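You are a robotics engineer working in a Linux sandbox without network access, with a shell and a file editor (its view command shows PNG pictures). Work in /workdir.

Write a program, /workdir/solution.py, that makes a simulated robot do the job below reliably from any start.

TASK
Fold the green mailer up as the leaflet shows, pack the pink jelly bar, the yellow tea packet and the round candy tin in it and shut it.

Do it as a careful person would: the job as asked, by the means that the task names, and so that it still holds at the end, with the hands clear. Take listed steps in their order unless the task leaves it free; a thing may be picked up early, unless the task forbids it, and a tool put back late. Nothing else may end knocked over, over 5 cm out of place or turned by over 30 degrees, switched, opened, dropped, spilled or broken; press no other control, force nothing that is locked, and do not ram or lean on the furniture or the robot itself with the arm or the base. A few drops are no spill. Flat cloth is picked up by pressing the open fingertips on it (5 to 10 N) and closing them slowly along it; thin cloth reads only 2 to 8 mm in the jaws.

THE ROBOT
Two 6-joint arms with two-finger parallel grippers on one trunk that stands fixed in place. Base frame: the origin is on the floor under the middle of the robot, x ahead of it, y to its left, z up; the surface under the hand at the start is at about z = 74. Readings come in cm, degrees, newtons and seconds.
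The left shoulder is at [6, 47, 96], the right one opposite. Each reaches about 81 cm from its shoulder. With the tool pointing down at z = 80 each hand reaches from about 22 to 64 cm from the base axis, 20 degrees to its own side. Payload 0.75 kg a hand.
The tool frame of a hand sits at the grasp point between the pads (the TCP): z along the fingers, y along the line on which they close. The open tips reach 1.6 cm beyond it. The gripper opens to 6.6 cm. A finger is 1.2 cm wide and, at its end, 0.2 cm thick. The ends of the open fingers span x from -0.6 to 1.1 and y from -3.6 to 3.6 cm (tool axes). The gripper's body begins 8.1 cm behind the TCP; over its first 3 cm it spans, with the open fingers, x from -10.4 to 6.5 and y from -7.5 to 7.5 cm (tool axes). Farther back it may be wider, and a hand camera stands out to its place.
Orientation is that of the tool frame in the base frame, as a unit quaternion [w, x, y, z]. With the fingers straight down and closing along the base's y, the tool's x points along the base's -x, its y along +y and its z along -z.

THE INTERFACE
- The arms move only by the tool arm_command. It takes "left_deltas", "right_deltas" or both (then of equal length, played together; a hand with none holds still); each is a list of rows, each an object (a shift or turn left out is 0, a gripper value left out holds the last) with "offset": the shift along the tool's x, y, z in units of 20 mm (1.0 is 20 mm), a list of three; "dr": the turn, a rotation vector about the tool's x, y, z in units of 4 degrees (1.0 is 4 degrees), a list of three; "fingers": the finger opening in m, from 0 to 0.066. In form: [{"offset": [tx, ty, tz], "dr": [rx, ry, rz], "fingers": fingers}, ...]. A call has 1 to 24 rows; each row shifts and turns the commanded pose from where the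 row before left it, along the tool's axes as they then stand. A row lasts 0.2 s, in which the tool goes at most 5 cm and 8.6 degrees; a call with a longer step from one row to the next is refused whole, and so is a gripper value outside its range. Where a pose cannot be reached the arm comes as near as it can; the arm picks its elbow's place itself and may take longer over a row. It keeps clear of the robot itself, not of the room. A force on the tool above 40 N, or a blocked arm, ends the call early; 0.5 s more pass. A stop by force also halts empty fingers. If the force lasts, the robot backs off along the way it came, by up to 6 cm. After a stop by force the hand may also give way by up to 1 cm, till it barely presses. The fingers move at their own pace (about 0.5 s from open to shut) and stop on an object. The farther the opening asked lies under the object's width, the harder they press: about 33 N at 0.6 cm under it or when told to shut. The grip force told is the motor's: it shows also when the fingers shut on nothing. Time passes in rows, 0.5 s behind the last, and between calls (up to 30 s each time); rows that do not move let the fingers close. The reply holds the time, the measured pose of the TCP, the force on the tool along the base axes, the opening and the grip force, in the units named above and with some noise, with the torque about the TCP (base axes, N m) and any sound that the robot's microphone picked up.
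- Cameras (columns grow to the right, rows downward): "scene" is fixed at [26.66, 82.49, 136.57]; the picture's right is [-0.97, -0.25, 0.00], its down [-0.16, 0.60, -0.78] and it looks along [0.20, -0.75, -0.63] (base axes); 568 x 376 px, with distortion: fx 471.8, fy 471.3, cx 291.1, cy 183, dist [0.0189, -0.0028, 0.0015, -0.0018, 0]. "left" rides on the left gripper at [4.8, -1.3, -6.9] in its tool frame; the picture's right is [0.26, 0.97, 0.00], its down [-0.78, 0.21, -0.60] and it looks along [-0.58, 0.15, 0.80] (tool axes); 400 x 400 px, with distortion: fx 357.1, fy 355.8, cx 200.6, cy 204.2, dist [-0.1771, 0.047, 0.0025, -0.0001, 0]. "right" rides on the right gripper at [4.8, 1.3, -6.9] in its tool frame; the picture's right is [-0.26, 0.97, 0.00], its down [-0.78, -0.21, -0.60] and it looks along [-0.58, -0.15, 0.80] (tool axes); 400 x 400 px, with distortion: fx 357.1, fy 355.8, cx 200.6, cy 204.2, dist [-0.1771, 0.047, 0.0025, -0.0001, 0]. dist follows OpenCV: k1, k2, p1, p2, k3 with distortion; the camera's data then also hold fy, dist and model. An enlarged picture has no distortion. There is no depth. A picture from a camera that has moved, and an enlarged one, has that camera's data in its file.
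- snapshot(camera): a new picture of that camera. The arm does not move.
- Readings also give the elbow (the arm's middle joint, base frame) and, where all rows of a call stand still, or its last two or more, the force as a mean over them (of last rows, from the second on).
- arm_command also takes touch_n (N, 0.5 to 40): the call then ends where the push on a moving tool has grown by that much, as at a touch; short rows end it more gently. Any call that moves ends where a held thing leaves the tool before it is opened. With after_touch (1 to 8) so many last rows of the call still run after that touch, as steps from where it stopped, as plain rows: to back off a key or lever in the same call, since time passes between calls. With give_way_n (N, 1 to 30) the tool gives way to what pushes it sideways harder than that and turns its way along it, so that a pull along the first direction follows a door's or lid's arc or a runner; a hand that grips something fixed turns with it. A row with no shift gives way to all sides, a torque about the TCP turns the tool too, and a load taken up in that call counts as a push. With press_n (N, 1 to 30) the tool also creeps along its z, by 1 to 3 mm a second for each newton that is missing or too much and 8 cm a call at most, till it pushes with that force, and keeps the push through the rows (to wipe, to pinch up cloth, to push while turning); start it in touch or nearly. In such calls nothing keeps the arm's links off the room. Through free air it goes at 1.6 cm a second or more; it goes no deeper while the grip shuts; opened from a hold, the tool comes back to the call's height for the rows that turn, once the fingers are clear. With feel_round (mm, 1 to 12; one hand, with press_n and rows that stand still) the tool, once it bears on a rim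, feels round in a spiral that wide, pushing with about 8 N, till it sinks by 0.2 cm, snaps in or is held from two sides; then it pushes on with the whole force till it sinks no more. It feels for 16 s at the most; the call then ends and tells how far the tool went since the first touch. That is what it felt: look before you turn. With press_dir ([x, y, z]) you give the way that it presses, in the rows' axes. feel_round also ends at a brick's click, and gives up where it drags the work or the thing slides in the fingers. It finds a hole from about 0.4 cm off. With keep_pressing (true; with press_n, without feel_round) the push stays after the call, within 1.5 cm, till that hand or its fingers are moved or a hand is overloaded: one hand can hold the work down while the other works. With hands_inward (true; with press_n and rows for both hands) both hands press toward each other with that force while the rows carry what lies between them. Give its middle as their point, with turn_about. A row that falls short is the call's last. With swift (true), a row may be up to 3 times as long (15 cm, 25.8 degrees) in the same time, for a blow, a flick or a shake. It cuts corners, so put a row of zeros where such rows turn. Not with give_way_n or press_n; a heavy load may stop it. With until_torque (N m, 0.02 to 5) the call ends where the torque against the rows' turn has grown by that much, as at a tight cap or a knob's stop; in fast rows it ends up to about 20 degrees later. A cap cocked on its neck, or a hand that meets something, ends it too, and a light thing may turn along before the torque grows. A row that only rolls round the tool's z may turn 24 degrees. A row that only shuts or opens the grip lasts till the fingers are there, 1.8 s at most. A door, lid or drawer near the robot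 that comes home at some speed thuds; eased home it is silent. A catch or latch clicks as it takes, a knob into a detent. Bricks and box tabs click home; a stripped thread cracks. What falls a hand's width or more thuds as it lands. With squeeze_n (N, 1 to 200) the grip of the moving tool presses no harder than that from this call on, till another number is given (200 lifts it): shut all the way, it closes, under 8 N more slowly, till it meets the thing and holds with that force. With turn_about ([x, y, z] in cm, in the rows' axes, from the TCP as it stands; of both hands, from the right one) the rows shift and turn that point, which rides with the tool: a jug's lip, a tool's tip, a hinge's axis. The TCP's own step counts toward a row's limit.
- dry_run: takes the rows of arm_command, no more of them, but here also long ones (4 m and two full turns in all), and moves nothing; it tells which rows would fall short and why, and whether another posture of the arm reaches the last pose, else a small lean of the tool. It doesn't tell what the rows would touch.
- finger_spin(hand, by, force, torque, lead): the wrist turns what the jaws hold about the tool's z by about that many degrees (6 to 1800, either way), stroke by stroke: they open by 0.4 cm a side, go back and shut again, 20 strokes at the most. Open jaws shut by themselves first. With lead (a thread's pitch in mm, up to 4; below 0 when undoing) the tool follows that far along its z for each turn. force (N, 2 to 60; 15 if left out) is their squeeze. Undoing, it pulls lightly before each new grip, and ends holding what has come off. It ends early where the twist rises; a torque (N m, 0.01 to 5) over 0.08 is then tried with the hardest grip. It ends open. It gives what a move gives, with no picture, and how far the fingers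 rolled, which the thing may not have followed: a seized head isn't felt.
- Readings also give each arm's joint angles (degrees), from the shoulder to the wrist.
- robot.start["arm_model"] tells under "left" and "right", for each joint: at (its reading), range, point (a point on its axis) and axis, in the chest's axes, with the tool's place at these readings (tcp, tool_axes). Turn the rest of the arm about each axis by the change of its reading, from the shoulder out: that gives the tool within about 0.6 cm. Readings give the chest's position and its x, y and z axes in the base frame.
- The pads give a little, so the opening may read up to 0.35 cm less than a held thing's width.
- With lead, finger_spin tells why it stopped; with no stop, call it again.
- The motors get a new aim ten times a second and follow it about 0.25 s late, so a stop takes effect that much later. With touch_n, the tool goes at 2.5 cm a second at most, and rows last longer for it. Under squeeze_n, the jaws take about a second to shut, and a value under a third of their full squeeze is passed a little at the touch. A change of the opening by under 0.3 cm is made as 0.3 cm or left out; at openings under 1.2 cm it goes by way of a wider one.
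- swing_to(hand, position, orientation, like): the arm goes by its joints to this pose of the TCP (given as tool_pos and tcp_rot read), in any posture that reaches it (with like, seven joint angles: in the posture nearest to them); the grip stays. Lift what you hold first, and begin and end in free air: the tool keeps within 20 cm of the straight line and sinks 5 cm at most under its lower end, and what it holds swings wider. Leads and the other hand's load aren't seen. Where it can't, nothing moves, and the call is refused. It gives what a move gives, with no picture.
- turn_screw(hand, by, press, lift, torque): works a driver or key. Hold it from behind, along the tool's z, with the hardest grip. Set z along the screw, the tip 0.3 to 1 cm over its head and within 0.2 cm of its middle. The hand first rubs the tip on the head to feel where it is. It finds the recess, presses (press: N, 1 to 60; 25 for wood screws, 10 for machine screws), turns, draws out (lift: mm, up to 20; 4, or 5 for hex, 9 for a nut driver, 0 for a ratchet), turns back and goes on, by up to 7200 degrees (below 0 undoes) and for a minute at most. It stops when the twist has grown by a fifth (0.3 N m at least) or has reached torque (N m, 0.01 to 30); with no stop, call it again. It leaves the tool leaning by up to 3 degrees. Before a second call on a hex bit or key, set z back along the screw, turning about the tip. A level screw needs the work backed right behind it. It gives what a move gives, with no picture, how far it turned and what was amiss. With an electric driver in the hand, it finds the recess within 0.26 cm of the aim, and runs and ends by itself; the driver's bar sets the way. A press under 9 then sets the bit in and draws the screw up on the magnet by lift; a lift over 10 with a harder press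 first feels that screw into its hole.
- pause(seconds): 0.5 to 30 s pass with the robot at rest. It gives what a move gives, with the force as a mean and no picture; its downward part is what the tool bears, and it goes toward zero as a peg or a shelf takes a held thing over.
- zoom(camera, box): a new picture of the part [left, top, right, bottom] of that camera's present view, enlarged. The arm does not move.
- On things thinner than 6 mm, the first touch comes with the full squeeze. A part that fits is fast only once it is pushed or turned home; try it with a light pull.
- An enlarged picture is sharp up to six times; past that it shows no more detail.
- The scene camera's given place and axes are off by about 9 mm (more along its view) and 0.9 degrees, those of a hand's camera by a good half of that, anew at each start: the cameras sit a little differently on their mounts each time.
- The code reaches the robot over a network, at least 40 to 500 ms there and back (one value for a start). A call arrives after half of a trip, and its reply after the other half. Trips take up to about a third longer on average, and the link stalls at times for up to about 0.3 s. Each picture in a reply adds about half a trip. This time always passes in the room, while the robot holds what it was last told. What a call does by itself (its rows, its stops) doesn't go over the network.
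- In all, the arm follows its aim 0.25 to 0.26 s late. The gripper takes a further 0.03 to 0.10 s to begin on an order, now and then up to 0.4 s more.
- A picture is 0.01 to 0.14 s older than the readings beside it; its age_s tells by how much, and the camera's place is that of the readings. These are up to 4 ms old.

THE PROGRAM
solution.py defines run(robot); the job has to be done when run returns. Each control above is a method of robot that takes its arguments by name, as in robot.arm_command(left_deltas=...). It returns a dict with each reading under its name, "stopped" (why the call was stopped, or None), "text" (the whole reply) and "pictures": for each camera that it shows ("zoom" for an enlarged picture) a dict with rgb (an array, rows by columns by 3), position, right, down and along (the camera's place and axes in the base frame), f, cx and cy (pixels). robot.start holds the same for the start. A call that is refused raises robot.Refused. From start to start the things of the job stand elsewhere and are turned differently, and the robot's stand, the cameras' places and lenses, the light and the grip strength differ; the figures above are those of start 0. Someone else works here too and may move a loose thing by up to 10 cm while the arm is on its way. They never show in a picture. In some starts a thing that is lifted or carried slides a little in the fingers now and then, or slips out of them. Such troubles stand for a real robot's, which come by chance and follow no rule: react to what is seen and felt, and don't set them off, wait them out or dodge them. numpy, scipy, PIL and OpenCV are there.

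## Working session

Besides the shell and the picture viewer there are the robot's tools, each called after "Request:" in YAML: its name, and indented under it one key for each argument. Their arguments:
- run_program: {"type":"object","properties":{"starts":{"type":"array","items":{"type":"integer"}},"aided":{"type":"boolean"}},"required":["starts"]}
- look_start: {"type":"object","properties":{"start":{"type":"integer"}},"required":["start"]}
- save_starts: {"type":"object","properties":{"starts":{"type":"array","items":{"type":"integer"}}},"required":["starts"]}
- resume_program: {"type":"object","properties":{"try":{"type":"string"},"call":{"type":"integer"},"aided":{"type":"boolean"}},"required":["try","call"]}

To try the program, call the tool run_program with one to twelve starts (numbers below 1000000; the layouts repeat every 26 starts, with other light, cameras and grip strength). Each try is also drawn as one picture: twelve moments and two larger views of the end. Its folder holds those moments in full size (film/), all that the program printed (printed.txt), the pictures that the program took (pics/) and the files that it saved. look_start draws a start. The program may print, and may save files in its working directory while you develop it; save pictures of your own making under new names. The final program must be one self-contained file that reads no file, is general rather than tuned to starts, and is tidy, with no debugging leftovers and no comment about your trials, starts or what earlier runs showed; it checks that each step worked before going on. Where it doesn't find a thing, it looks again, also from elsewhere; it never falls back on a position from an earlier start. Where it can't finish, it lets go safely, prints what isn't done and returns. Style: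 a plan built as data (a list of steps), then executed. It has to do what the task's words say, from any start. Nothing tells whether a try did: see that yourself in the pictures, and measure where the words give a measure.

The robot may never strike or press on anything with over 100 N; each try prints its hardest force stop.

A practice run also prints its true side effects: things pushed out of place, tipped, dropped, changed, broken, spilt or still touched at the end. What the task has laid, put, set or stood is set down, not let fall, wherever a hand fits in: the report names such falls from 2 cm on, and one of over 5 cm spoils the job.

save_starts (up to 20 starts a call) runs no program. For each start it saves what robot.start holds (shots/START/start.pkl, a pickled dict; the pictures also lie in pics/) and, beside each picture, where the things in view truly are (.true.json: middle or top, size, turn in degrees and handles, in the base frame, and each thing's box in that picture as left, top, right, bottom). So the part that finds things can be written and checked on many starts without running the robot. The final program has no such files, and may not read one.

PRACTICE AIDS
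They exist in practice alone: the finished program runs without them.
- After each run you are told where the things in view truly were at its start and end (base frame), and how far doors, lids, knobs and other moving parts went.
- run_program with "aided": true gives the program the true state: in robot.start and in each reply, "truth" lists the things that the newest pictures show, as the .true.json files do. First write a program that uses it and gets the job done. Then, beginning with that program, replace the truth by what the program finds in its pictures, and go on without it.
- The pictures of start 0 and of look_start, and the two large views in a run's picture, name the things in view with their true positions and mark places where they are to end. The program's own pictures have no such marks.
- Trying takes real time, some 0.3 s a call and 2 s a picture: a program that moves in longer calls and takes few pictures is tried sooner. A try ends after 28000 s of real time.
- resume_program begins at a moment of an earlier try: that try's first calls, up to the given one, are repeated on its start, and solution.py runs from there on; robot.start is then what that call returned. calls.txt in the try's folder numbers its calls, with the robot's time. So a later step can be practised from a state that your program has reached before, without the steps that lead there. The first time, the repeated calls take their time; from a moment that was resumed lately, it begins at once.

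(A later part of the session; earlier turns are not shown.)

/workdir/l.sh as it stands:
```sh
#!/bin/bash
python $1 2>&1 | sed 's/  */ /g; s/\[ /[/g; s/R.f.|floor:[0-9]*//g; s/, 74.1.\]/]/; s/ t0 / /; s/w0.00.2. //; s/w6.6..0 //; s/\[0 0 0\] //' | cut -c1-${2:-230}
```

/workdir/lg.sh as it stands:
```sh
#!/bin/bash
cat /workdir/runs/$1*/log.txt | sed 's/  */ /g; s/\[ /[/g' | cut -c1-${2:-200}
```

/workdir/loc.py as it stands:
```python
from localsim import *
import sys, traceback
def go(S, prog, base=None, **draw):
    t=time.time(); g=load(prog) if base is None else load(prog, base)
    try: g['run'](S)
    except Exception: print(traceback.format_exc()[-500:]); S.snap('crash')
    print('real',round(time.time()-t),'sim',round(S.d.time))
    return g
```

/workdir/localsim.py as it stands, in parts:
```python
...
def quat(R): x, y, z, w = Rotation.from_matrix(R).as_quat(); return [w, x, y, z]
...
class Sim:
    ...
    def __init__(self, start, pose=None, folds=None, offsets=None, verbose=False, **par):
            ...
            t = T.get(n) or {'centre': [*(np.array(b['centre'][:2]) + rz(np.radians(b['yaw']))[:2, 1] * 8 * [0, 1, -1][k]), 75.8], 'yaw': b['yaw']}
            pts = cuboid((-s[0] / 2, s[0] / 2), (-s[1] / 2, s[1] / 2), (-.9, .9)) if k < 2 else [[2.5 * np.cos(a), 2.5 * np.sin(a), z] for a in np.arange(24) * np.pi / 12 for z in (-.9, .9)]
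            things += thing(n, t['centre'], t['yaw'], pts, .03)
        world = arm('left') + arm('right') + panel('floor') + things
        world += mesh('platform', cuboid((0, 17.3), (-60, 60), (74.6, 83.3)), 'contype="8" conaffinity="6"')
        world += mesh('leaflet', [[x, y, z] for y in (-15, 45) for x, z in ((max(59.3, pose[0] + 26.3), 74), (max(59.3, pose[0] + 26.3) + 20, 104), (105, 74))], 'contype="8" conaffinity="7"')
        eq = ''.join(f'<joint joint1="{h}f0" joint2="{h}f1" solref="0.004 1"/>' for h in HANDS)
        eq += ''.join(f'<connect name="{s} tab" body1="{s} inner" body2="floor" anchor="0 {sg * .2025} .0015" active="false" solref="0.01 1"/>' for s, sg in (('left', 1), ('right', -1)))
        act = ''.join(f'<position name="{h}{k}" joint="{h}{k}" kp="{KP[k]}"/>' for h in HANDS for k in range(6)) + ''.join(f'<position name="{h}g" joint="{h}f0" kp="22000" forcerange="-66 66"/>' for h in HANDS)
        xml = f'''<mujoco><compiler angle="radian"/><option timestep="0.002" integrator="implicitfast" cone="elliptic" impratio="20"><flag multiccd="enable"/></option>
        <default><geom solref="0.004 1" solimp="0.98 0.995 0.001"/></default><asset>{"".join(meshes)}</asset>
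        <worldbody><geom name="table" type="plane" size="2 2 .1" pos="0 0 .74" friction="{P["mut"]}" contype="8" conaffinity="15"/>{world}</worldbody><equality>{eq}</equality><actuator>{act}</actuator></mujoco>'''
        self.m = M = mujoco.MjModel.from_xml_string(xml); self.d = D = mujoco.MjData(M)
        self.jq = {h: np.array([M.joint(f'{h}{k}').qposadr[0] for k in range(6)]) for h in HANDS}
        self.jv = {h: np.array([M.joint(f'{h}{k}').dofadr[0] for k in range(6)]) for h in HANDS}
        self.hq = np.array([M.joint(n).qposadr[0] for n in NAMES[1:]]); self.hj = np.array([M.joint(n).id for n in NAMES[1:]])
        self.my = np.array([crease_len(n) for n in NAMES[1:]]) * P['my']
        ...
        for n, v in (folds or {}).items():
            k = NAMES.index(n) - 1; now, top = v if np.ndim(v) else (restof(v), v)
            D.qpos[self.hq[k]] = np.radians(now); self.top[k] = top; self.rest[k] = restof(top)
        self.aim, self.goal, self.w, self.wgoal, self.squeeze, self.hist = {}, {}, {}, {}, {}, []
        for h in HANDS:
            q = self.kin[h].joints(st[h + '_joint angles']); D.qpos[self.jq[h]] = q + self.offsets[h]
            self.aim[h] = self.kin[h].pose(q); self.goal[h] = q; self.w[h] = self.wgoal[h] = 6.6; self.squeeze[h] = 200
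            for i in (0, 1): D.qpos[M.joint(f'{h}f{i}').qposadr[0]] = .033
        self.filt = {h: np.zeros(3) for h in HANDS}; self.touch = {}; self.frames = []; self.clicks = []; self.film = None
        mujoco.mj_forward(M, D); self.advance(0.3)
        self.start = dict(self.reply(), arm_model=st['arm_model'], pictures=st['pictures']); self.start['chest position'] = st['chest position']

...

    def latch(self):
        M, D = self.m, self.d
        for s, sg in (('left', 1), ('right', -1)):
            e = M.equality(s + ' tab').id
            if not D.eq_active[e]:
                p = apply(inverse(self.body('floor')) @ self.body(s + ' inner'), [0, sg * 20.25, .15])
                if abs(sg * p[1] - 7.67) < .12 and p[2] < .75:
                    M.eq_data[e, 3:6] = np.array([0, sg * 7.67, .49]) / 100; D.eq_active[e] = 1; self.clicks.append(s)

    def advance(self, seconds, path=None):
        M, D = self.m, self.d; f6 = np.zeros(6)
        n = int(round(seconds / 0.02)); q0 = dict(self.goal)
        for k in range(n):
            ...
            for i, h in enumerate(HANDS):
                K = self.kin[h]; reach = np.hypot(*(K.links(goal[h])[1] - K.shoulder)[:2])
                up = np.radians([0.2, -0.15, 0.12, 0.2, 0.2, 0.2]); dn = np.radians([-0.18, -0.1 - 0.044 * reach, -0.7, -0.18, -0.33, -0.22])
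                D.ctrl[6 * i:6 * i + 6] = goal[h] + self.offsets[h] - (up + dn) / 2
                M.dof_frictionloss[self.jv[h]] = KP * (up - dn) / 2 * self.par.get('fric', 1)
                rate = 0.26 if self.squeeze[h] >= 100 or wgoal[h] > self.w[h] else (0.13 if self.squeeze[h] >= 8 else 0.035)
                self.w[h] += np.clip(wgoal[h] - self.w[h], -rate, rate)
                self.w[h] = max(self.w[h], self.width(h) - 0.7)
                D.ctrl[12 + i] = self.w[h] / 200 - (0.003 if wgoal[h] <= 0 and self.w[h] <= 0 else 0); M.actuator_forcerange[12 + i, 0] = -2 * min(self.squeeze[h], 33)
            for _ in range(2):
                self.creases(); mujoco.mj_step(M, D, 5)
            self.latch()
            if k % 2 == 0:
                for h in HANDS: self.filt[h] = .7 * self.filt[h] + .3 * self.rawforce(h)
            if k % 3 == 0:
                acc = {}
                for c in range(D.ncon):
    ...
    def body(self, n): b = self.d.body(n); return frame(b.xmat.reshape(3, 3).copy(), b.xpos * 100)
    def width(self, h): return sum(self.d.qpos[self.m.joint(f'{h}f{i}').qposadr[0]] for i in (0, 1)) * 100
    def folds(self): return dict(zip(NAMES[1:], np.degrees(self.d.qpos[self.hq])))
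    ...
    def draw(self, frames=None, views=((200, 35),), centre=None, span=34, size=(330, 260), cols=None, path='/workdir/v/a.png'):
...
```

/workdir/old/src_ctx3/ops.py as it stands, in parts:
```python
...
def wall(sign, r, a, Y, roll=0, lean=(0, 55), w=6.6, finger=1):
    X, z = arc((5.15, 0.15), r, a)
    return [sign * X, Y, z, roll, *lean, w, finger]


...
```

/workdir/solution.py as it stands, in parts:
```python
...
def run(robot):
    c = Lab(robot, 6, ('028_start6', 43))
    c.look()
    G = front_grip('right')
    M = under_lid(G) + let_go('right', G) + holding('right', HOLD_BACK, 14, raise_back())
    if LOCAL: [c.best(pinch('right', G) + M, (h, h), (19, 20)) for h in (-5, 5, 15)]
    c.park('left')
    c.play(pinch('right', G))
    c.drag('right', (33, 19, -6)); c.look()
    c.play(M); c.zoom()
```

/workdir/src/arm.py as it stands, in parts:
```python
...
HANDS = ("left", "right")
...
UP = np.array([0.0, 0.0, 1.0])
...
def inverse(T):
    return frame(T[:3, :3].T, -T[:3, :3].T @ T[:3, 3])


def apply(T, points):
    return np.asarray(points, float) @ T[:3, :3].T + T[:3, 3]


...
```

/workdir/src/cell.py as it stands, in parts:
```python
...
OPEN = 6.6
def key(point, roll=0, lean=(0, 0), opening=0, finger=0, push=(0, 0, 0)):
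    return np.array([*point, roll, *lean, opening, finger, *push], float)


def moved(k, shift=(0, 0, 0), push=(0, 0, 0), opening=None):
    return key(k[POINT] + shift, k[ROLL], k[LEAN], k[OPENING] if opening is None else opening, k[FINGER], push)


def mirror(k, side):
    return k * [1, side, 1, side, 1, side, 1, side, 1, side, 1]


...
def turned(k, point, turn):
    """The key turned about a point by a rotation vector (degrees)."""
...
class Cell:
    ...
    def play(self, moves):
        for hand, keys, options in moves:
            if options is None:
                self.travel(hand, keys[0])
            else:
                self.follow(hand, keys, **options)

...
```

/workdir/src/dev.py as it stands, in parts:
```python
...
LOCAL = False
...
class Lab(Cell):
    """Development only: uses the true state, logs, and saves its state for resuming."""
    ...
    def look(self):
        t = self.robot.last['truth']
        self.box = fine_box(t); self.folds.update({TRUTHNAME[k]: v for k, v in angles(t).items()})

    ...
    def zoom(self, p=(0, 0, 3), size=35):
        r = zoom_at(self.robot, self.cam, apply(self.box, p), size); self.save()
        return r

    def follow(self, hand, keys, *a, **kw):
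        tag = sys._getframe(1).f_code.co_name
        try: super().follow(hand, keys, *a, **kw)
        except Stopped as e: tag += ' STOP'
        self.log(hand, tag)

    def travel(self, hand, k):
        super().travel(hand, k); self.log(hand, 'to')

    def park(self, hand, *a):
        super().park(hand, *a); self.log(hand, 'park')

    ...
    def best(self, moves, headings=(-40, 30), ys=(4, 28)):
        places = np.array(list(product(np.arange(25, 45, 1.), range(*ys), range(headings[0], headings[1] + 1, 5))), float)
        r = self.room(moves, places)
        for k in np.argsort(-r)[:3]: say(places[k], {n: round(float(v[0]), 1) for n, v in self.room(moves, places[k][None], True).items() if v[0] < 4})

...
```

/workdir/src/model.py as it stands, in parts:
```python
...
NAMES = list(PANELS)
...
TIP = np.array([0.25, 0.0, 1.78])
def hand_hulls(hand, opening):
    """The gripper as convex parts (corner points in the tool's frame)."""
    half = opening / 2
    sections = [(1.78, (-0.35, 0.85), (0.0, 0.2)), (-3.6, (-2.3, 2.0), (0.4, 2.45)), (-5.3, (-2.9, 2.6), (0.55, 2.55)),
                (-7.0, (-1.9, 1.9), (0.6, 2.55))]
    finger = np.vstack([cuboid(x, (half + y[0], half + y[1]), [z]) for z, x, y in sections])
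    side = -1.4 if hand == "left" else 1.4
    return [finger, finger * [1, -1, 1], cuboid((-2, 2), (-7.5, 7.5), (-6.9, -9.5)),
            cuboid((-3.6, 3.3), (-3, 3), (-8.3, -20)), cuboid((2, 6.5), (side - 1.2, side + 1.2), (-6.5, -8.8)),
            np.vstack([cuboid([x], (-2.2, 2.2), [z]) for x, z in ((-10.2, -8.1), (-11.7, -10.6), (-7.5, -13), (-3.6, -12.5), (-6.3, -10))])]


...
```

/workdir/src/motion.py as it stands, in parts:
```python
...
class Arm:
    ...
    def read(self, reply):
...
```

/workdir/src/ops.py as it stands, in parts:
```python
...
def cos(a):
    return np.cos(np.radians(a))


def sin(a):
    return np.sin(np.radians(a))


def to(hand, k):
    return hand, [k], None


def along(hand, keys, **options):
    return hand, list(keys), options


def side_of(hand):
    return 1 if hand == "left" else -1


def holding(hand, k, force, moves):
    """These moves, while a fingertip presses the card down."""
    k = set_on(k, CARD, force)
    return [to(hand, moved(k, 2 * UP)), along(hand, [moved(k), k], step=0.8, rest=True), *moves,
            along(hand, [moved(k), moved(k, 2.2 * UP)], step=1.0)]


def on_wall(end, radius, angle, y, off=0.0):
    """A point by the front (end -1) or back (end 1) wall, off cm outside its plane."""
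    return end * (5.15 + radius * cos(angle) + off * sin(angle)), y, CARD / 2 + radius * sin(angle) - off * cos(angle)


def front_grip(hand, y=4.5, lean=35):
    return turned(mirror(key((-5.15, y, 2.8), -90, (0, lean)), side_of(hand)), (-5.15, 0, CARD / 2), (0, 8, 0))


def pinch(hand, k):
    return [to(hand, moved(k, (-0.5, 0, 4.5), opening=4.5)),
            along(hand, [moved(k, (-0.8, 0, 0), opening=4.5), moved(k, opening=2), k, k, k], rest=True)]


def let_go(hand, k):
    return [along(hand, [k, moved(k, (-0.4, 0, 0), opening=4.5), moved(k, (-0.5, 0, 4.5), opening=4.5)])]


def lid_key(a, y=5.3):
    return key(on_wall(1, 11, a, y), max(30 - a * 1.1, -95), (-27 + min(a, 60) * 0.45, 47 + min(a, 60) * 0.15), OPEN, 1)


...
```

Request:
resume_program:
  try: "028_start6"
  call: 43
  aided: true

```text
start 6: the program ran to its end; ended at 130 s after 18 calls; force stops 0; side effects: none; picture: runs/029_start6/film.png
truly, at the start (base frame, cm): green mailer middle [32.1, 3.1, 74.1], turned -98.0 degrees; pink jelly bar middle [38.9, -23.8, 75.8], turned -78.0 degrees; green mailer inside top [32.5, 3.0, 74.3], turned -98.0 degrees; yellow tea packet middle [46.3, -22.3, 75.8], turned -78.0 degrees; round candy tin middle [30.6, -25.5, 75.8], turned -78.0 degrees; preserves board middle [38.3, -24.0, 74.4], turned -78.0 degrees; green mailer back wall middle [40.1, 2.0, 74.1], turned to -0.0 degrees (shut 90.0, open 0.0); green mailer left back ear middle [41.3, 12.1, 74.1], turned to 0.0 degrees (shut 90.0, open 0.0); green mailer front wall middle [24.2, 4.2, 74.1], turned to -0.0 degrees (shut 90.0, open 0.0); green mailer left outer wall middle [33.6, 14.2, 74.1], turned to -0.0 degrees (shut 90.0, open 0.0); green mailer right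 inner wall middle [29.7, -14.4, 74.1], turned to -0.0 degrees (shut 90.0, open 0.0); green mailer right back ear middle [38.5, -8.1, 74.1], turned to 0.0 degrees (shut 90.0, open 0.0); green mailer right outer wall middle [30.6, -8.1, 74.1], turned to -0.0 degrees (shut 90.0, open 0.0); green mailer lid middle [47.9, 0.9, 74.1], turned to -0.0 degrees (shut 90.0, open 0.0); green mailer left wall top middle [34.1, 17.4, 74.1], turned to -0.0 degrees (shut 90.0, open 0.0); green mailer left front ear middle [25.7, 14.3, 74.1], turned to -0.0 degrees (shut 90.0, open 0.0)
truly, at the end (base frame, cm): green mailer middle [30.8, 19.1, 74.1], turned -72.0 degrees; pink jelly bar middle [38.9, -23.8, 75.8], turned -78.0 degrees; green mailer inside top [31.2, 19.2, 74.3], turned -72.0 degrees; yellow tea packet middle [46.3, -22.3, 75.8], turned -78.0 degrees; green mailer right outer wall middle [34.2, 8.4, 74.2], turned to 0.2 degrees (shut 90.0, open 0.0); green mailer left lid wing middle [39.1, 31.5, 82.8], turned to 9.3 degrees (shut 90.0, open 0.0); green mailer right back ear middle [40.5, 11.5, 76.2], turned to -1.3 degrees (shut 90.0, open 0.0); green mailer back wall middle [37.5, 21.2, 76.4], turned to 50.7 degrees (shut 90.0, open 0.0); green mailer front wall middle [25.3, 17.4, 76.9], turned to 77.7 degrees (shut 90.0, open 0.0); green mailer tuck flap middle [46.7, 24.2, 88.4], turned to -1.3 degrees (shut 90.0, open 0.0); green mailer lid middle [42.2, 22.7, 82.5], turned to 0.8 degrees (shut 90.0, open 0.0); green mailer right lid wing middle [45.5, 14.2, 82.1], turned to -21.2 degrees (shut 90.0, open 0.0); green mailer left back ear middle [34.2, 30.9, 76.3], turned to 0.4 degrees (shut 90.0, open 0.0); green mailer left outer wall middle [27.4, 29.8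, 74.2], turned to 0.1 degrees (shut 90.0, open 0.0); green mailer left front ear middle [21.9, 27.0, 76.8], turned to -9.6 degrees (shut 90.0, open 0.0); green mailer left wall top middle [26.4, 32.9, 74.2], turned to -0.0 degrees (shut 90.0, open 0.0)
truly, parts that move: green mailer back wall turns from 90 (shut) to 0 (open) degrees: -0 at the start, -0 to 109.2 on the way, 50.7 at the end; green mailer left back ear turns from 90 (shut) to 0 (open) degrees: 0 at the start, 0 to 0.5 on the way, 0.4 at the end; green mailer front wall turns from 90 (shut) to 0 (open) degrees: -0 at the start, -0 to 146.3 on the way, 77.7 at the end; green mailer left outer wall turns from 90 (shut) to 0 (open) degrees: -0 at the start, -0 to 0.9 on the way, 0.1 at the end; green mailer right inner wall turns from 90 (shut) to 0 (open) degrees: -0 at the start, -0 to 0.1 on the way, 0.1 at the end; green mailer right back ear turns from 90 (shut) to 0 (open) degrees: 0 at the start, -1.9 to 1.4 on the way, -1.3 at the end; green mailer right outer wall turns from 90 (shut) to 0 (open) degrees: -0 at the start, -0 to 2.8 on the way, 0.2 at the end; green mailer lid turns from 90 (shut) to 0 (open) degrees: -0 at the start, -14.4 to 5.7 on the way, 0.8 at the end
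```

```bash
cd /workdir && ./lg.sh 029 220
```

```text
44 90.2 park l [-0.99 23.56 24.21] w6.59/0 [5 -1 -1] [35.5, 19.9, 74.2] -73.0 t0 fw=79 lfe=-10 rfe=-10 
45 92.5 to r [-5.34 -4.45 7.48] w4.51/0 [-21 -18 1] [35.5, 19.9, 74.2] -73.0 t0 fw=79 lfe=-10 rfe=-10 
46 95.8 play r [-4.78 -4.37 3.1 ] w0.19/33 [-22 -18 4] [35.6, 20.1, 74.5] -73.0 t2 fw=95 lfe=-10 rfe=-10 
47 98.5 dragged r [-4.33 -4.27 2.63] w0.19/33 [4 6 0] [33.8, 19.2, 74.2] -96.0 t0 fw=97 lfe=-10 rfe=-10 
48 102.7 to l [16. 13.69 1.6 ] w6.59/0 [-6 0 3] [33.7, 19.2, 74.2] -96.0 t0 fw=97 lfe=-10 rfe=-10 
49 104.2 play r [-3.98 -5.14 6.88] w0.19/32 [8 22 -9] [34.4, 18.8, 77.9] -96.0 t10 bw=2 fw=97 lfe=-10 l=1 rfe=-10 
50 106.0 play l [16.28 9.49 0.98] w6.59/0 [0 2 -1] [34.4, 18.8, 78.0] -96.0 t10 bw=2 fw=97 l=1 rfe=-10 
51 107.5 play r [-4.65 -4.49 2.7 ] w0.19/32 [-7 -20 6] [34.3, 19.2, 74.6] -97.0 t5 bw=2 fw=102 llw=3 l=1 rfe=-10 
52 109.8 play r [-5.36 -4.69 6.41] w4.45/0 [0 0 -8] [34.4, 19.1, 74.6] -97.0 t3 bw=2 fw=78 llw=3 l=1 rfe=-10 row=1 
53 112.4 to r [0.17 -4.37 2.94] w0.00/24 [1 3 2] [34.4, 19.1, 74.6] -97.0 t3 bw=2 fw=78 llw=3 l=1 rfe=-10 row=1 
54 114.9 play r [-0.03 -4.81 0.76] w0.00/24 [6 14 13] [34.4, 18.9, 74.1] -98.0 t0 bw=6 fw=78 llw=9 l=2 rbe=1 rfe=-10 
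55 116.8 play l [16.14 5.95 0.38] w6.59/0 [-1 5 -9] [35.1, 18.5, 74.1] -105.0 t0 bw=7 fw=78 llw=9 l=2 rbe=1 rfe=-10 
56 120.8 play l [6.65 6.23 10.65] w6.59/0 [20 6 -11] [33.2, 19.2, 74.6] -96.0 t3 bw=75 fw=78 llw=11 l=6 rbe=-2 rfe=-10 row=3 
57 123.1 play l [-1.1 5.62 8.91] w6.59/0 [12 4 9] [31.3, 19.2, 74.1] -80.0 t0 bw=106 fw=78 lfe=-10 llw=9 l=-9 rbe=-1 rfe=-10 
58 124.2 play l [-2.55 5.64 7.13] w6.59/0 [14 4 9] [30.6, 19.1, 74.1] -73.0 t0 bw=109 fw=78 lfe=-10 llw=9 l=-14 rbe=-1 rfe=-10 
59 127.9 play l [9.37 15.91 10.31] w6.59/0 [-12 -4 3] [30.6, 19.1, 74.1] -73.0 t0 bw=51 fw=78 llw=9 l=1 rbe=-1 rfe=-10 rlw=-21 tf=-1 
60 129.8 play r [0.04 -4.92 1.78] w0.00/24 [3 6 -9] [30.8, 19.1, 74.1] -72.0 t0 bw=51 fw=78 llw=9 rbe=-1 rfe=-10 rlw=-21 tf=-1 
```

```bash
cd /workdir && ls runs/029_start6/film runs/029_start6/pics && cat mont.py | head -20 && python mont.py v/a.png 3 0.8 $(ls runs/029_start6/film/*.png | tail -6)
```

```text
runs/029_start6/film:
00_0s.png
01_11s.png
02_24s.png
03_36s.png
04_51s.png
05_63s.png
06_74s.png
07_86s.png
08_98s.png
09_110s.png
10_123s.png
11_130s.png

runs/029_start6/pics:
058_zoom.json
058_zoom.png
083_zoom.json
083_zoom.png
import sys
from PIL import Image, ImageDraw
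def mont(files,out,cols=3,scale=1.0,labels=True):
    ims=[Image.open(f).convert('RGB') for f in files]
    w=int(max(i.width for i in ims)*scale);h=int(max(i.height for i in ims)*scale)
    rows=(len(ims)+cols-1)//cols
    W=Image.new('RGB',(w*cols,h*rows))
    for k,(i,f) in enumerate(zip(ims,files)):
        i=i.resize((int(i.width*scale),int(i.height*scale)),Image.LANCZOS)
        if labels: ImageDraw.Draw(i).text((3,3),f.split('/')[-1],fill=(255,0,0))
        W.paste(i,(w*(k%cols),h*(k//cols)))
    W.save(out)
if __name__=='__main__':
    mont(sys.argv[4:],sys.argv[1],int(sys.argv[2]),float(sys.argv[3]))
```

View /workdir/v/a.png

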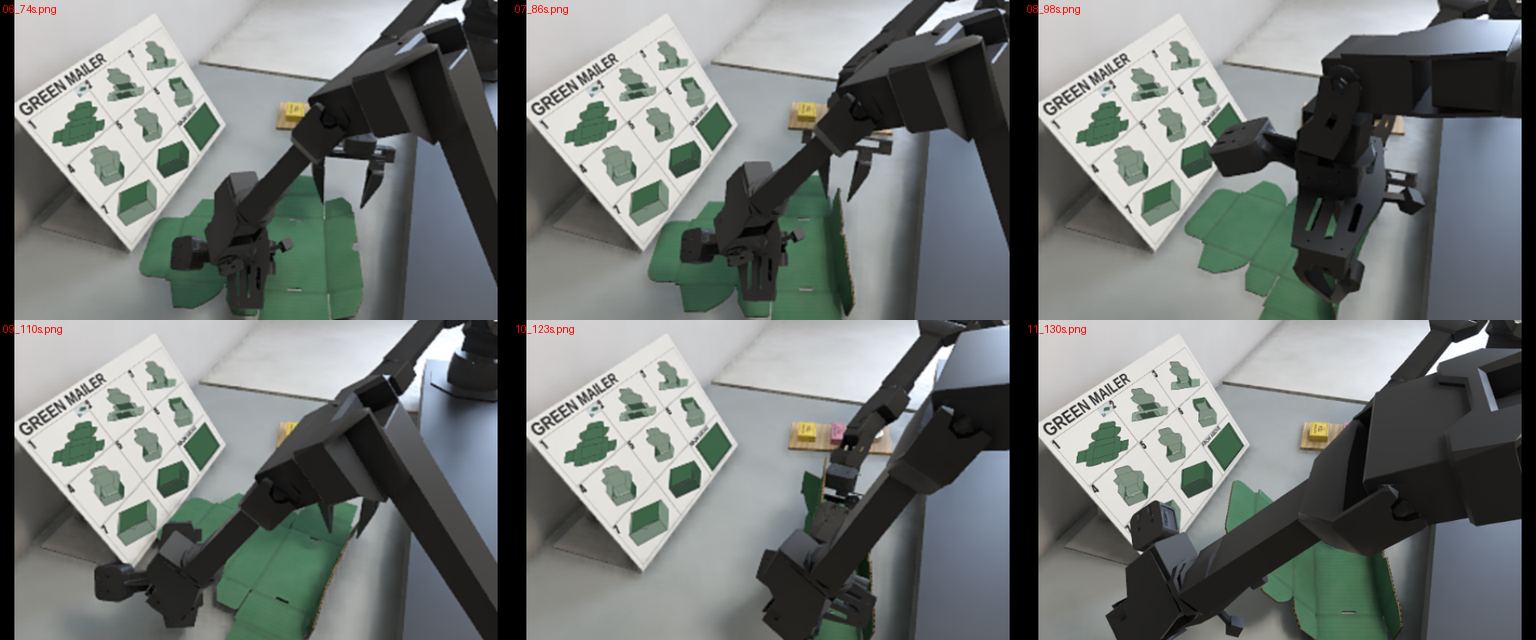

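```bash
cd /workdir
python - <<'E'
s=open('/workdir/src/ops.py').read()
i=s.index('def lid_key'); 
s=s[:i]+'''def lid_key(a, y=None, radius=11.3):
    y = np.interp(a, (30, 75), (9.3, 4)) if y is None else y
    return key(on_wall(1, radius, a, y), max(30 - a * 1.1, -95), (-27 + min(a, 60) * 0.45, 47 + min(a, 60) * 0.15), OPEN, 1)


def under_lid(grip):
    at = lid_key
    raised = turned(turned(grip, (25.9, 0, 0), (0, 9, 0)), (25.9, -6, 0), (4, 0, 0))
    return [to('left', moved(at(0, 14), 1.5 * UP)), along('right', [raised]),
            along('left', [at(1.5, 14), at(1.5, 9.5)]), along('right', [grip])]


def raise_back():
    at = lid_key
    return [along('left', [at(a) for a in (8, 18, 32, 48)], step=2), along('left', [at(a) for a in (63, 75, 88, 100)], step=2),
            along('left', [at(a, 4) for a in (80, 60, 42)], step=3)]


def crease_back():
    at = lid_key
    return [along('left', [at(a, 4) for a in (60, 75, 90, 105, 120)], step=2), along('left', [at(a) for a in (132, 140)], step=2),
            along('left', [at(146)], step=2),
            along('left', [at(a) for a in (125, 105, 85)] + [at(68, 4), at(68, 16)], step=3)]


HOLD_BACK = key((0.5, -2.5, 0), 180, (-15, -38))
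HOLD_STRIP = key((0.5, -16, 0), 90, (0, -40), OPEN)
'''
open('/workdir/src/ops.py','w').write(s)
E
cat > src/x_11.py <<'E'
def run(robot):
    c = Lab(robot, 6, ('029_start6', 52))
    G = front_grip('right')
    M = holding('right', HOLD_BACK, 15, raise_back()) + holding('right', HOLD_STRIP, 16, crease_back())
    if LOCAL:
        c.best(M)
        c.travel('left', moved(lid_key(0, 14), 1.5 * UP)); c.follow('left', [lid_key(0, 14)])
        S = c.robot.r; S.d.qpos[S.hq[NAMES.index('back') - 1]] = 0.3; c.follow('left', [lid_key(0, 14)])
        S.d.qpos[S.hq[NAMES.index('back') - 1]] = 0.3
        c.play(pinch('right', G) + under_lid(G)[1:] + let_go('right', G)); c.look()
    c.play(M); c.zoom()
E
python - <<'E'
s=open('/workdir/src/x_11.py').read()
a=s.index("        c.travel('left', moved(lid"); b=s.index("        c.play(pinch")
s=s[:a]+s[b:]; s=s.replace("under_lid(G)[1:]","under_lid(G)")
open('/workdir/src/x_11.py','w').write(s)
s=open('/workdir/src/model.py').read()
s=s.replace("sections = [(1.78, (-0.35, 0.85), (0.0, 0.2)), (-3.6, (-2.3, 2.0), (0.4, 2.45))","sections = [(1.78, (-0.35, 0.85), (0.0, 0.2)), (-0.7, (-1.25, 1.38), (0.0, 1.23)), (-3.6, (-2.3, 2.0), (0.4, 2.45))")
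open('/workdir/src/model.py','w').write(s)
E
cat > t_l1.py <<'E'
from loc import *
S=Sim(6,pose=(33,19,-6),folds={'front':(79,146)}); go(S,'ops x_11')
E
./l.sh t_l1.py 250
```

```text
[34. 22. 0.] {'card-leaflet': 0.1, 'left-body': 0.8, 'right-reach': 0.9, 'right-body': 1.4}
[34. 17. 0.] {'card-leaflet': 0.1, 'left-body': 0.8, 'right-reach': 3.9, 'right-body': 1.4}
[34. 14. 0.] {'card-leaflet': 0.1, 'left-body': 0.8, 'right-body': 1.4}
Traceback (most recent call last):
 File "/workdir/loc.py", line 5, in go
 try: g['run'](S)
 ~~~~~~~~^^^
 File "prog", line 1038, in run
 File "prog", line 591, in play
 File "prog", line 939, in travel
 File "prog", line 572, in travel
 File "prog", line 568, in reach
 File "prog", line 565, in route
Trouble: the right hand finds no free way

real 4 sim 4
```

```bash
cd /workdir && python - <<'E'
s=open('/workdir/src/x_11.py').read()
s=s.replace("c.best(M)","c.best(M[:6]); c.best(M[6:]); c.park('left')")
open('/workdir/src/x_11.py','w').write(s)
E
./l.sh t_l1.py 250
```

```text
[32. 8. 20.] {'card-body': 3.3, 'card-leaflet': 1.9, 'right-body': 2.7}
[32. 11. 20.] {'card-body': 3.3, 'card-leaflet': 1.9, 'right-body': 2.7}
[32. 5. 20.] {'card-body': 3.3, 'card-leaflet': 1.9, 'card-board': 2.5, 'right-body': 2.7}
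[32. 23. -10.] {'card-leaflet': 1.7, 'left-body': 1.2, 'right-body': 2.4}
[32. 26. -10.] {'card-leaflet': 1.7, 'left-body': 1.2, 'right-body': 2.4}
[32. 25. -10.] {'card-leaflet': 1.7, 'left-body': 1.2, 'right-body': 2.4}
3 8.1 park l [-7.63 22.32 24.23] [33.0, 19.0] -96.0 fw=79 
4 12.9 to r [-5.29 -4.51 7.26] w4.50/0 [33.0, 19.0] -96.0 fw=79 
5 17.6 play r [-4.76 -4.47 2.82] w0.18/33 [-7 -1 0] [33.05, 19.05, 74.36] -95.4 t1 bw=1 fw=96 R.f0|front:72 R.f1|front:69 flap|leaflet 
6 21.8 to l [16.44 14. 1.65] [33.13, 18.96, 74.69] -95.5 t4 bw=3 fw=94 l=2 R.f0|front:77 R.f0|rfront ear:19 R.f1|front:60 flap|leaflet:4 
7 23.4 play r [-3.92 -5.16 7.54] [-4 -2 0] [33.54, 18.35, 79.11] -95.0 t16 bw=4 f=1 fw=90 l=4 R.f0|front:70 R.f0|rfront ear:19 R.f1|front:57 
8 25.2 play l [16.44 9.5 0.45] [33.61, 18.2, 79.41] -94.4 t16 bw=4 f=2 fw=90 l=3 R.f0|front:50 R.f0|rfront ear:21 R.f1|front:63 
9 26.8 play r [-4.79 -4.44 2.76] w0.06/33 [8 1 1] [33.27, 18.8, 75.78] -96.6 t6 bw=3 fw=97 llw=2 l=1 rlw=2 row=1 L.f0|lwing R.f0|front:69 R.f1|front:60 
10 29.3 play r [-5.27 -4.48 7.31] w4.50/0 [33.75, 18.15, 74.37] -98.2 t1 fw=79 llw=2 L.f0|lwing R.f0|front:59 R.f1|front:56 R.f1|rfront ear:23 
11 33.9 to r [0.49 -2.53 2.52] [33.75, 18.15, 74.36] -98.2 t1 fw=79 llw=2 L.f0|lwing 
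Traceback (most recent call last):
 File "/workdir/loc.py", line 5, in go
 try: g['run'](S)
 ~~~~~~~~^^^
 File "prog", line 1039, in run
 File "prog", line 593, in play
 File "prog", line 934, in follow
 File "prog", line 584, in follow
 File "prog", line 400, in play
Trouble: the right hand would meet the robot

real 6 sim 34
```

```bash
cd /workdir && python - <<'E'
s=open('localsim.py').read()
s=s.replace("""        act = ''.join(""","""        eq += ''.join(f'<weld name="{h} weld" body1="{h[0].upper()}.tool" body2="front" active="false" solref="0.004 1" solimp="0.98 0.995 0.001"/>' for h in HANDS)
        act = ''.join(""",1)
s=s.replace("""    def latch(self):
        M, D = self.m, self.d
""","""    def latch(self):
        M, D = self.m, self.d
        for h in HANDS:
            e = M.equality(h + ' weld').id; L = h[0].upper(); rel = inverse(self.body(L + '.tool')) @ self.body('front')
            tip = apply(inverse(rel), TIP - [0, 0, .5])
            on = self.wgoal[h] < .1 and self.width(h) < .4 and abs(tip[2] - .15) < .3 and -11 < tip[0] < -5 and abs(tip[1]) < 8 and abs(rel[1, 2]) > .9
            if on and not D.eq_active[e]:
                M.eq_data[e, :3] = apply(inverse(rel), TIP) / 100; M.eq_data[e, 3:6] = TIP / 100; M.eq_data[e, 6:10] = quat(rel[:3, :3])
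            D.eq_active[e] = on
            M.actuator_forcerange[12 + HANDS.index(h), 0] = -4 if on else M.actuator_forcerange[12 + HANDS.index(h), 0]
            self.welded[h] = on
""",1)
s=s.replace("-2 * min(self.squeeze[h], 33)","-2 * (2 if self.welded[h] else min(self.squeeze[h], 33))").replace("self.filt = {h","self.welded = {h: False for h in HANDS}; self.filt = {h")
open('localsim.py','w').write(s)
s=open('src/model.py').read()
s=s.replace("(-0.7, (-1.25, 1.38), (0.0, 1.23)), ","")
open('src/model.py','w').write(s)
s=open('src/ops.py').read()
s=s.replace("HOLD_BACK = key((0.5, -2.5, 0), 180, (-15, -38))","HOLD_BACK = key((-0.5, -2.5, 0), 180, (-12, -38))").replace("(63, 75, 88, 100)","(63, 75, 86, 94)")
s+='''

def on_ear(end, wall, angle, radius, height):
    """A point in the plane of the left ear of the front (end -1) or back (end 1) wall."""
    return on_wall(end, height, wall, 8 + radius * cos(angle), -radius * sin(angle))


def fold_back_ear(hand, wall=78):
    def at(angle, radius, lean):
        return mirror(key(on_ear(1, wall, angle, radius, 1.3), -50, lean), side_of(hand))

    return [to(hand, at(-25, 5.5, (5, 42))),
            along(hand, [at(-20, 3.6, (5, 42)), at(10, 3.4, (0, 42)), at(45, 3.4, (-10, 38)), at(80, 3.4, (-18, 33))], step=1.2),
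            along(hand, [at(110, 3.5, (-22, 27)), at(135, 3.6, (-24, 22))], step=1.2), along(hand, [at(150, 3.6, (-24, 20))], step=1.2),
            along(hand, [at(120, 4.2, (-22, 24)), at(85, 4.5, (-18, 28)), at(65, 5.5, (-18, 30))], step=2)]


def fold_front_ear(hand, wall=98):
    def at(angle, radius, lean):
        return mirror(key(on_ear(-1, wall, angle, radius, 2.2), -50, lean), side_of(hand))

    return [to(hand, at(-35, 4.2, (0, 25))),
            along(hand, [at(-25, 3.4, (0, 25)), at(10, 3.2, (0, 25)), at(45, 3.2, (0, 22)), at(80, 3.2, (0, 20))], step=1.2),
            along(hand, [at(110, 3.3, (0, 16)), at(135, 3.3, (3, 12))], step=1.2), along(hand, [at(148, 3.3, (3, 12))], step=1.2),
            along(hand, [at(120, 3.5, (0, 14)), at(85, 3.8, (0, 18)), at(60, 4.5, (0, 22))], step=2)]


def rock(hand, grip, side, top=55):
    def at(angle):
        return turned(moved(grip, -0.2 * UP * (angle > 0)), (0, side * 8.33, 0), (-side * angle, 0, 0))

    return [along(hand, [at(a) for a in np.linspace(0, top, 7)[1:]], step=2), along(hand, [at(a) for a in np.linspace(top, 0, 5)[1:]], step=3)]


def roll_strip(hand):
    def at(y, z, lean, opening=0):
        return mirror(key((-0.8, y, z), -180, (-4, lean), opening, -1 if False else 1), side_of(hand))

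    def low(angle, radius, lean):
        return at(8.33 + radius * cos(angle), 0.15 + radius * sin(angle), lean)

    def high(angle, radius, lean, opening=0):
        return at(8.0 + radius * cos(angle), 5.95 + radius * sin(angle), lean, opening)

    return [to(hand, low(9, 14, 40)),
            along(hand, [low(10, 10.5, 40), low(25, 10, 42), low(45, 9.8, 40), low(65, 9.6, 35), low(85, 9.6, 28)], step=2),
            along(hand, [high(110, 3.8, 24), high(135, 3.8, 15), high(155, 3.8, 8), high(172, 3.6, 0)], step=1.2),
            along(hand, [high(172, 3.6, 0, 4.8)] * 2),
            along(hand, [high(200, 3.9, 0, 5.0), high(225, 4.2, 0, 4.2)], step=0.8),
            along(hand, [high(245, 4.3, 0, 2.9), at(7.3, 1.9, 0, 1.4)], step=0.8),
            along(hand, [at(7.45, 1.9, 0, 0.6)] * 3),
            along(hand, [at(6.2, 1.9, 0, 3.6), at(6.2, 8, 0, 3.6)], step=2)]
'''
s=s.replace("-1 if False else 1","1")
open('src/ops.py','w').write(s)
E
cat > src/x_12.py <<'E'
def run(robot):
    c = Lab(robot, 6)
    c.park('left')
    G = front_grip('right')
    M = pinch('right', G) + fold_back_ear('left') + fold_front_ear('left')
    c.best(M)
    c.play(M); c.zoom()
    M = rock('right', G, 1, 30)
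    M = roll_strip('left')
    S = c.robot.r; k = NAMES.index('left outer') - 1; S.top[k] = 55; S.rest[k] = 26; S.d.qpos[S.hq[k]] = .45; c.folds['left outer'] = 26
    c.best(M)
    c.play(M); c.zoom()
E
cat > t_l1.py <<'E'
from loc import *
S=Sim(6,pose=(35,19,-6),folds={'front':(79,146),'back':(75,140)}); go(S,'ops x_12')
S.draw(views=((120,35),),centre=(0,6,6))
E
./l.sh t_l1.py 250
```

```text
3 8.1 park l [-9.62 22.11 24.23] [35.0, 19.0] -96.0 bw=72 fw=79 
[39. 10. 0.] {}
[37. 10. -5.] {}
[37. 12. -5.] {}
4 12.7 to r [-5.29 -4.51 7.26] w4.50/0 [35.0, 19.0] -96.0 bw=72 fw=79 
5 17.4 play r [-4.79 -4.49 2.78] w0.30/2 [35.01, 18.94] -95.8 bw=72 fw=97 R.f0|front:2 R.f1|front:2 
6 21.8 to l [7.62 12.99 0.92] [35.01, 18.94] -95.8 bw=72 fw=97 R.f0|front:2 R.f1|front:2 
7 24.2 play l [2.21 8.77 2.09] [0 1 1] [34.98, 18.94] -95.7 bw=81 fw=97 lbe=85 L.f0|lback ear:1 L.f1|lback ear:2 R.f0|front:2 R.f1|front:2 
8 25.8 play l [2.91 5.58 1.91] [-1 1 1] [34.99, 18.93] -95.7 bw=72 fw=97 lbe=141 L.f0|lback ear:2 L.f1|lback ear:1 R.f0|front:2 R.f1|front:2 
9 26.8 play l [3.64 4.99 1.76] [-1 1 1] [34.99, 18.93] -95.8 bw=68 fw=97 lbe=155 L.f0|lback ear L.f1|lback ear:1 R.f0|front:2 R.f1|front:2 
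10 28.7 play l [0.56 10.33 2.45] [35.0, 18.94] -95.8 bw=72 fw=97 lbe=84 L.f0|lback ear L.f1|lback ear:1 R.f0|front:2 R.f1|front:2 
11 31.5 to l [-7.26 11.44 2.67] [35.0, 18.94] -95.7 bw=72 fw=97 lbe=84 R.f0|front:2 R.f1|front:2 
12 33.7 play l [-2.03 9.84 1.78] [-5 16 10] [35.76, 18.53] -96.6 bw=72 fw=97 lbe=84 lfe=57 L.f0|lfront ear:5 L.f1|lfront ear:21 R.f0|front:2 R.f1|front:2 lfront ear|louter:26 
13 35.3 play l [-1.86 9.67 1.87] w0.00/17 [1 37 14] [36.25, 18.08] -95.7 bw=72 fw=97 lbe=84 lfe=68 L.f1|lfront ear:41 R.f0|front:3 R.f1|front:2 lfront ear|louter:34 
14 36.3 play l [-1.86 9.08 1.88] w0.00/16 [5 37 10] [36.35, 18.03] -94.9 bw=72 fw=96 lbe=84 lfe=84 L.f1|lfront ear:41 R.f0|front:3 R.f1|front:1 floor|lfront ear:11 lfront ear|louter:28 
15 38.0 play l [-1.07 10.28 1.75] [-1 0 0] [35.67, 18.71, 74.28] -96.4 t1 bw=72 fw=96 lbe=84 lfe=62 L.f1|lfront ear:38 R.f0|front:3 R.f1|front:2 floor|lfront ear:14 lfront ear|louter:14 
[43. 20. 0.] {}
[43. 21. 0.] {}
[43. 19. 0.] {}
18 47.4 to l [-0.83 22.14 2.34] [35.48, 18.82, 74.27] -96.1 t1 bw=72 fw=96 lbe=84 lfe=59 low=2 R.f0|front:2 R.f1|front:2 lfront ear|louter 
19 50.2 play l [-0.78 9.16 9.71] [35.47, 18.83, 74.26] -96.1 t1 bw=72 fw=96 lbe=84 lfe=59 low=2 R.f0|front:2 R.f1|front:2 lfront ear|louter 
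left joint limit [-27.76 8.29 126.07 -28.06 36.63 179.8 ]
20 51.6 play STOP l [-0.78 6.7 9.52] [35.47, 18.83, 74.26] -96.1 t1 bw=72 fw=96 lbe=84 lfe=58 low=2 R.f0|front:2 R.f1|front:2 lfront ear|louter 
21 53.7 play l [-0.2 4.12 6.84] w4.80/0 [35.45, 18.76] -95.9 bw=72 fw=97 lbe=84 lfe=58 L.rail|R.d405:47 R.f0|front:2 R.f1|front:2 lfront ear|louter:9 
22 55.7 play l [-0.08 4.81 3.38] w4.20/0 [35.44, 18.77] -95.9 bw=72 fw=97 lbe=84 lfe=58 L.f1|lfront ear R.f0|front:2 R.f1|front:2 lfront ear|louter:2 
23 57.3 play l [-0.05 7.07 2.3 ] w1.40/0 [35.37, 18.8] -95.8 bw=72 fw=97 lbe=84 lfe=51 L.f1|lfront ear:2 R.f0|front:2 R.f1|front:2 lfront ear|louter:3 
24 58.7 play l [-0.09 7.24 2.28] w0.60/0 [35.36, 18.81] -95.8 bw=72 fw=97 lbe=84 lfe=51 R.f0|front:2 R.f1|front:2 lfront ear|louter 
25 60.7 play l [-0.18 6.01 8.37] w3.60/0 [35.35, 18.81] -95.8 bw=72 fw=97 lbe=84 lfe=44 low=1 R.f0|front:2 R.f1|front:2 lfront ear|louter 
real 11 sim 61
```

```bash
cd /workdir && python - <<'E'
s=open('src/ops.py').read()
s=s.replace("def front_grip(hand, y=4.5, lean=35):","def front_grip(hand, y=4.5, lean=35, wall=98):").replace("(0, 8, 0))","(0, wall - 90, 0))")
s=s.replace("def fold_front_ear(hand, wall=98)","def fold_front_ear(hand, wall=83)")
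s=s.replace("-180, (-4, lean)","-172, (-4, lean)")
open('src/ops.py','w').write(s)
s=open('src/x_12.py').read()
s=s.replace("front_grip('right')","front_grip('right', 5.5, 46, 83)")
open('src/x_12.py','w').write(s)
E
sed -i 's/35,19,-6/38,19,5/' t_l1.py; ./l.sh t_l1.py 250 | sed 's/R.f.|front:[0-9]*//g'
```

```text
3 8.1 park l [-8.22 23.81 24.23] [38.0, 19.0] -85.0 bw=72 fw=79 
[42. 12. 10.] {}
[42. 11. 10.] {}
[42. 13. 10.] {}
4 13.5 to r [-5.98 -5.5 7.27] w4.50/0 [38.0, 19.0] -85.0 bw=72 fw=79 
5 18.2 play r [-5.46 -5.5 2.78] w0.29/2 [2 0 0] [38.02, 18.98] -85.1 bw=72 fw=83   
6 22.4 to l [7.67 12.99 0.94] [38.02, 18.99] -85.1 bw=72 fw=83   
7 24.8 play l [2.16 8.76 2.05] [0 1 1] [38.02, 18.98] -85.1 bw=79 fw=83 lbe=86 L.f0|lback ear:3 L.f1|lback ear:1   
8 26.4 play l [2.9 5.55 1.91] [-1 1 1] [38.05, 18.96] -85.3 bw=73 fw=83 lbe=140 L.f0|lback ear:1 L.f1|lback ear:1   
left joint limit [-32.53 22.99 129.13 -163.29 4.03 175.64]
9 27.2 play STOP l [2.89 5.55 1.9 ] [-1 1 1] [38.05, 18.96] -85.3 bw=73 fw=83 lbe=140 L.f0|lback ear L.f1|lback ear R.f0|front  
10 29.1 play l [1.01 9.9 2.78] [38.07, 18.95] -85.3 bw=72 fw=83 lbe=76 L.f0|lback ear L.f1|lback ear:1   
11 31.9 to l [-7.43 11.04 2.26] [38.07, 18.95] -85.3 bw=72 fw=83 lbe=76   
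12 34.1 play l [-1.89 8.29 2.97] [0 1 0] [38.63, 18.73] -86.2 bw=72 fw=83 lbe=76 lfe=97 L.f0|lfront ear:2 L.f1|lfront ear:3   
13 35.7 play l [-2.39 5.41 2.95] [1 1 0] [38.5, 18.8] -85.4 bw=72 fw=83 lbe=76 lfe=145 L.f1|lfront ear:4   
14 36.7 play l [-3.01 4.95 2.87] [1 1 1] [38.49, 18.81] -85.3 bw=72 fw=83 lbe=76 lfe=164 L.f1|lfront ear:2 R.f0|front  
15 38.4 play l [-1.22 9.87 3.06] [38.32, 18.89] -85.1 bw=72 fw=83 lbe=76 lfe=90 L.f1|lfront ear:2 R.f0|front  
[43. 21. 0.] {}
[43. 23. 0.] {}
[43. 20. 0.] {}
18 48.0 to l [-0.45 21.76 2.55] [38.31, 18.89] -85.2 bw=72 fw=83 lbe=76 lfe=90 low=25   
left joint limit [-18.18 4.81 130.52 -44.94 34.55 -175.11]
19 50.6 play STOP l [-0.24 10.61 9.58] [0 1 0] [38.32, 18.89] -85.3 bw=71 fw=83 lbe=81 lfe=90 liw=7 low=72 lwt=8 L.f0|linner:2 L.f1|linner   
left joint limit [-20.39 5.31 129.26 -41.17 33.61 179.64]
20 51.4 play STOP l [-0.25 10.61 9.57] [0 1 0] [38.32, 18.89] -85.3 bw=71 fw=83 lbe=82 lfe=90 liw=6 low=72 lwt=8 L.f1|linner   
left joint limit [-20.48 6.33 129.69 -37.13 32.43 176.84]
21 52.3 play STOP l [-0.25 10.61 9.57] [0 1 0] [38.32, 18.89] -85.3 bw=71 fw=83 lbe=82 lfe=90 liw=6 low=72 lwt=7 L.f1|linner   
left joint limit [-19.83 6.27 130.23 -37.69 32.32 178.04]
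22 53.1 play STOP l [-0.25 10.61 9.57] [0 1 0] [38.32, 18.89] -85.3 bw=71 fw=83 lbe=82 lfe=90 liw=6 low=72 lwt=7 L.f1|linner   
left joint limit [-19.57 7.62 130.65 -39.76 30.96 -179.35]
23 53.9 play STOP l [-0.25 10.6 9.58] [0 1 0] [38.32, 18.89] -85.3 bw=71 fw=83 lbe=82 lfe=90 liw=6 low=73 lwt=7 L.f1|linner R.f0|front  
left joint limit [-19.36 7.88 130.69 -40.11 30.81 -178.77]
24 54.7 play STOP l [-0.24 10.6 9.58] [0 1 0] [38.32, 18.89] -85.3 bw=71 fw=83 lbe=82 lfe=90 liw=6 low=73 lwt=7 L.f1|linner R.f0|front  
left joint limit [-19.33 7.84 130.77 -40.15 30.8 -178.69]
25 55.5 play STOP l [-0.24 10.6 9.58] [0 1 0] [38.32, 18.89] -85.3 bw=71 fw=83 lbe=82 lfe=90 liw=6 low=73 lwt=7 L.f1|linner R.f0|front  
real 11 sim 56
```

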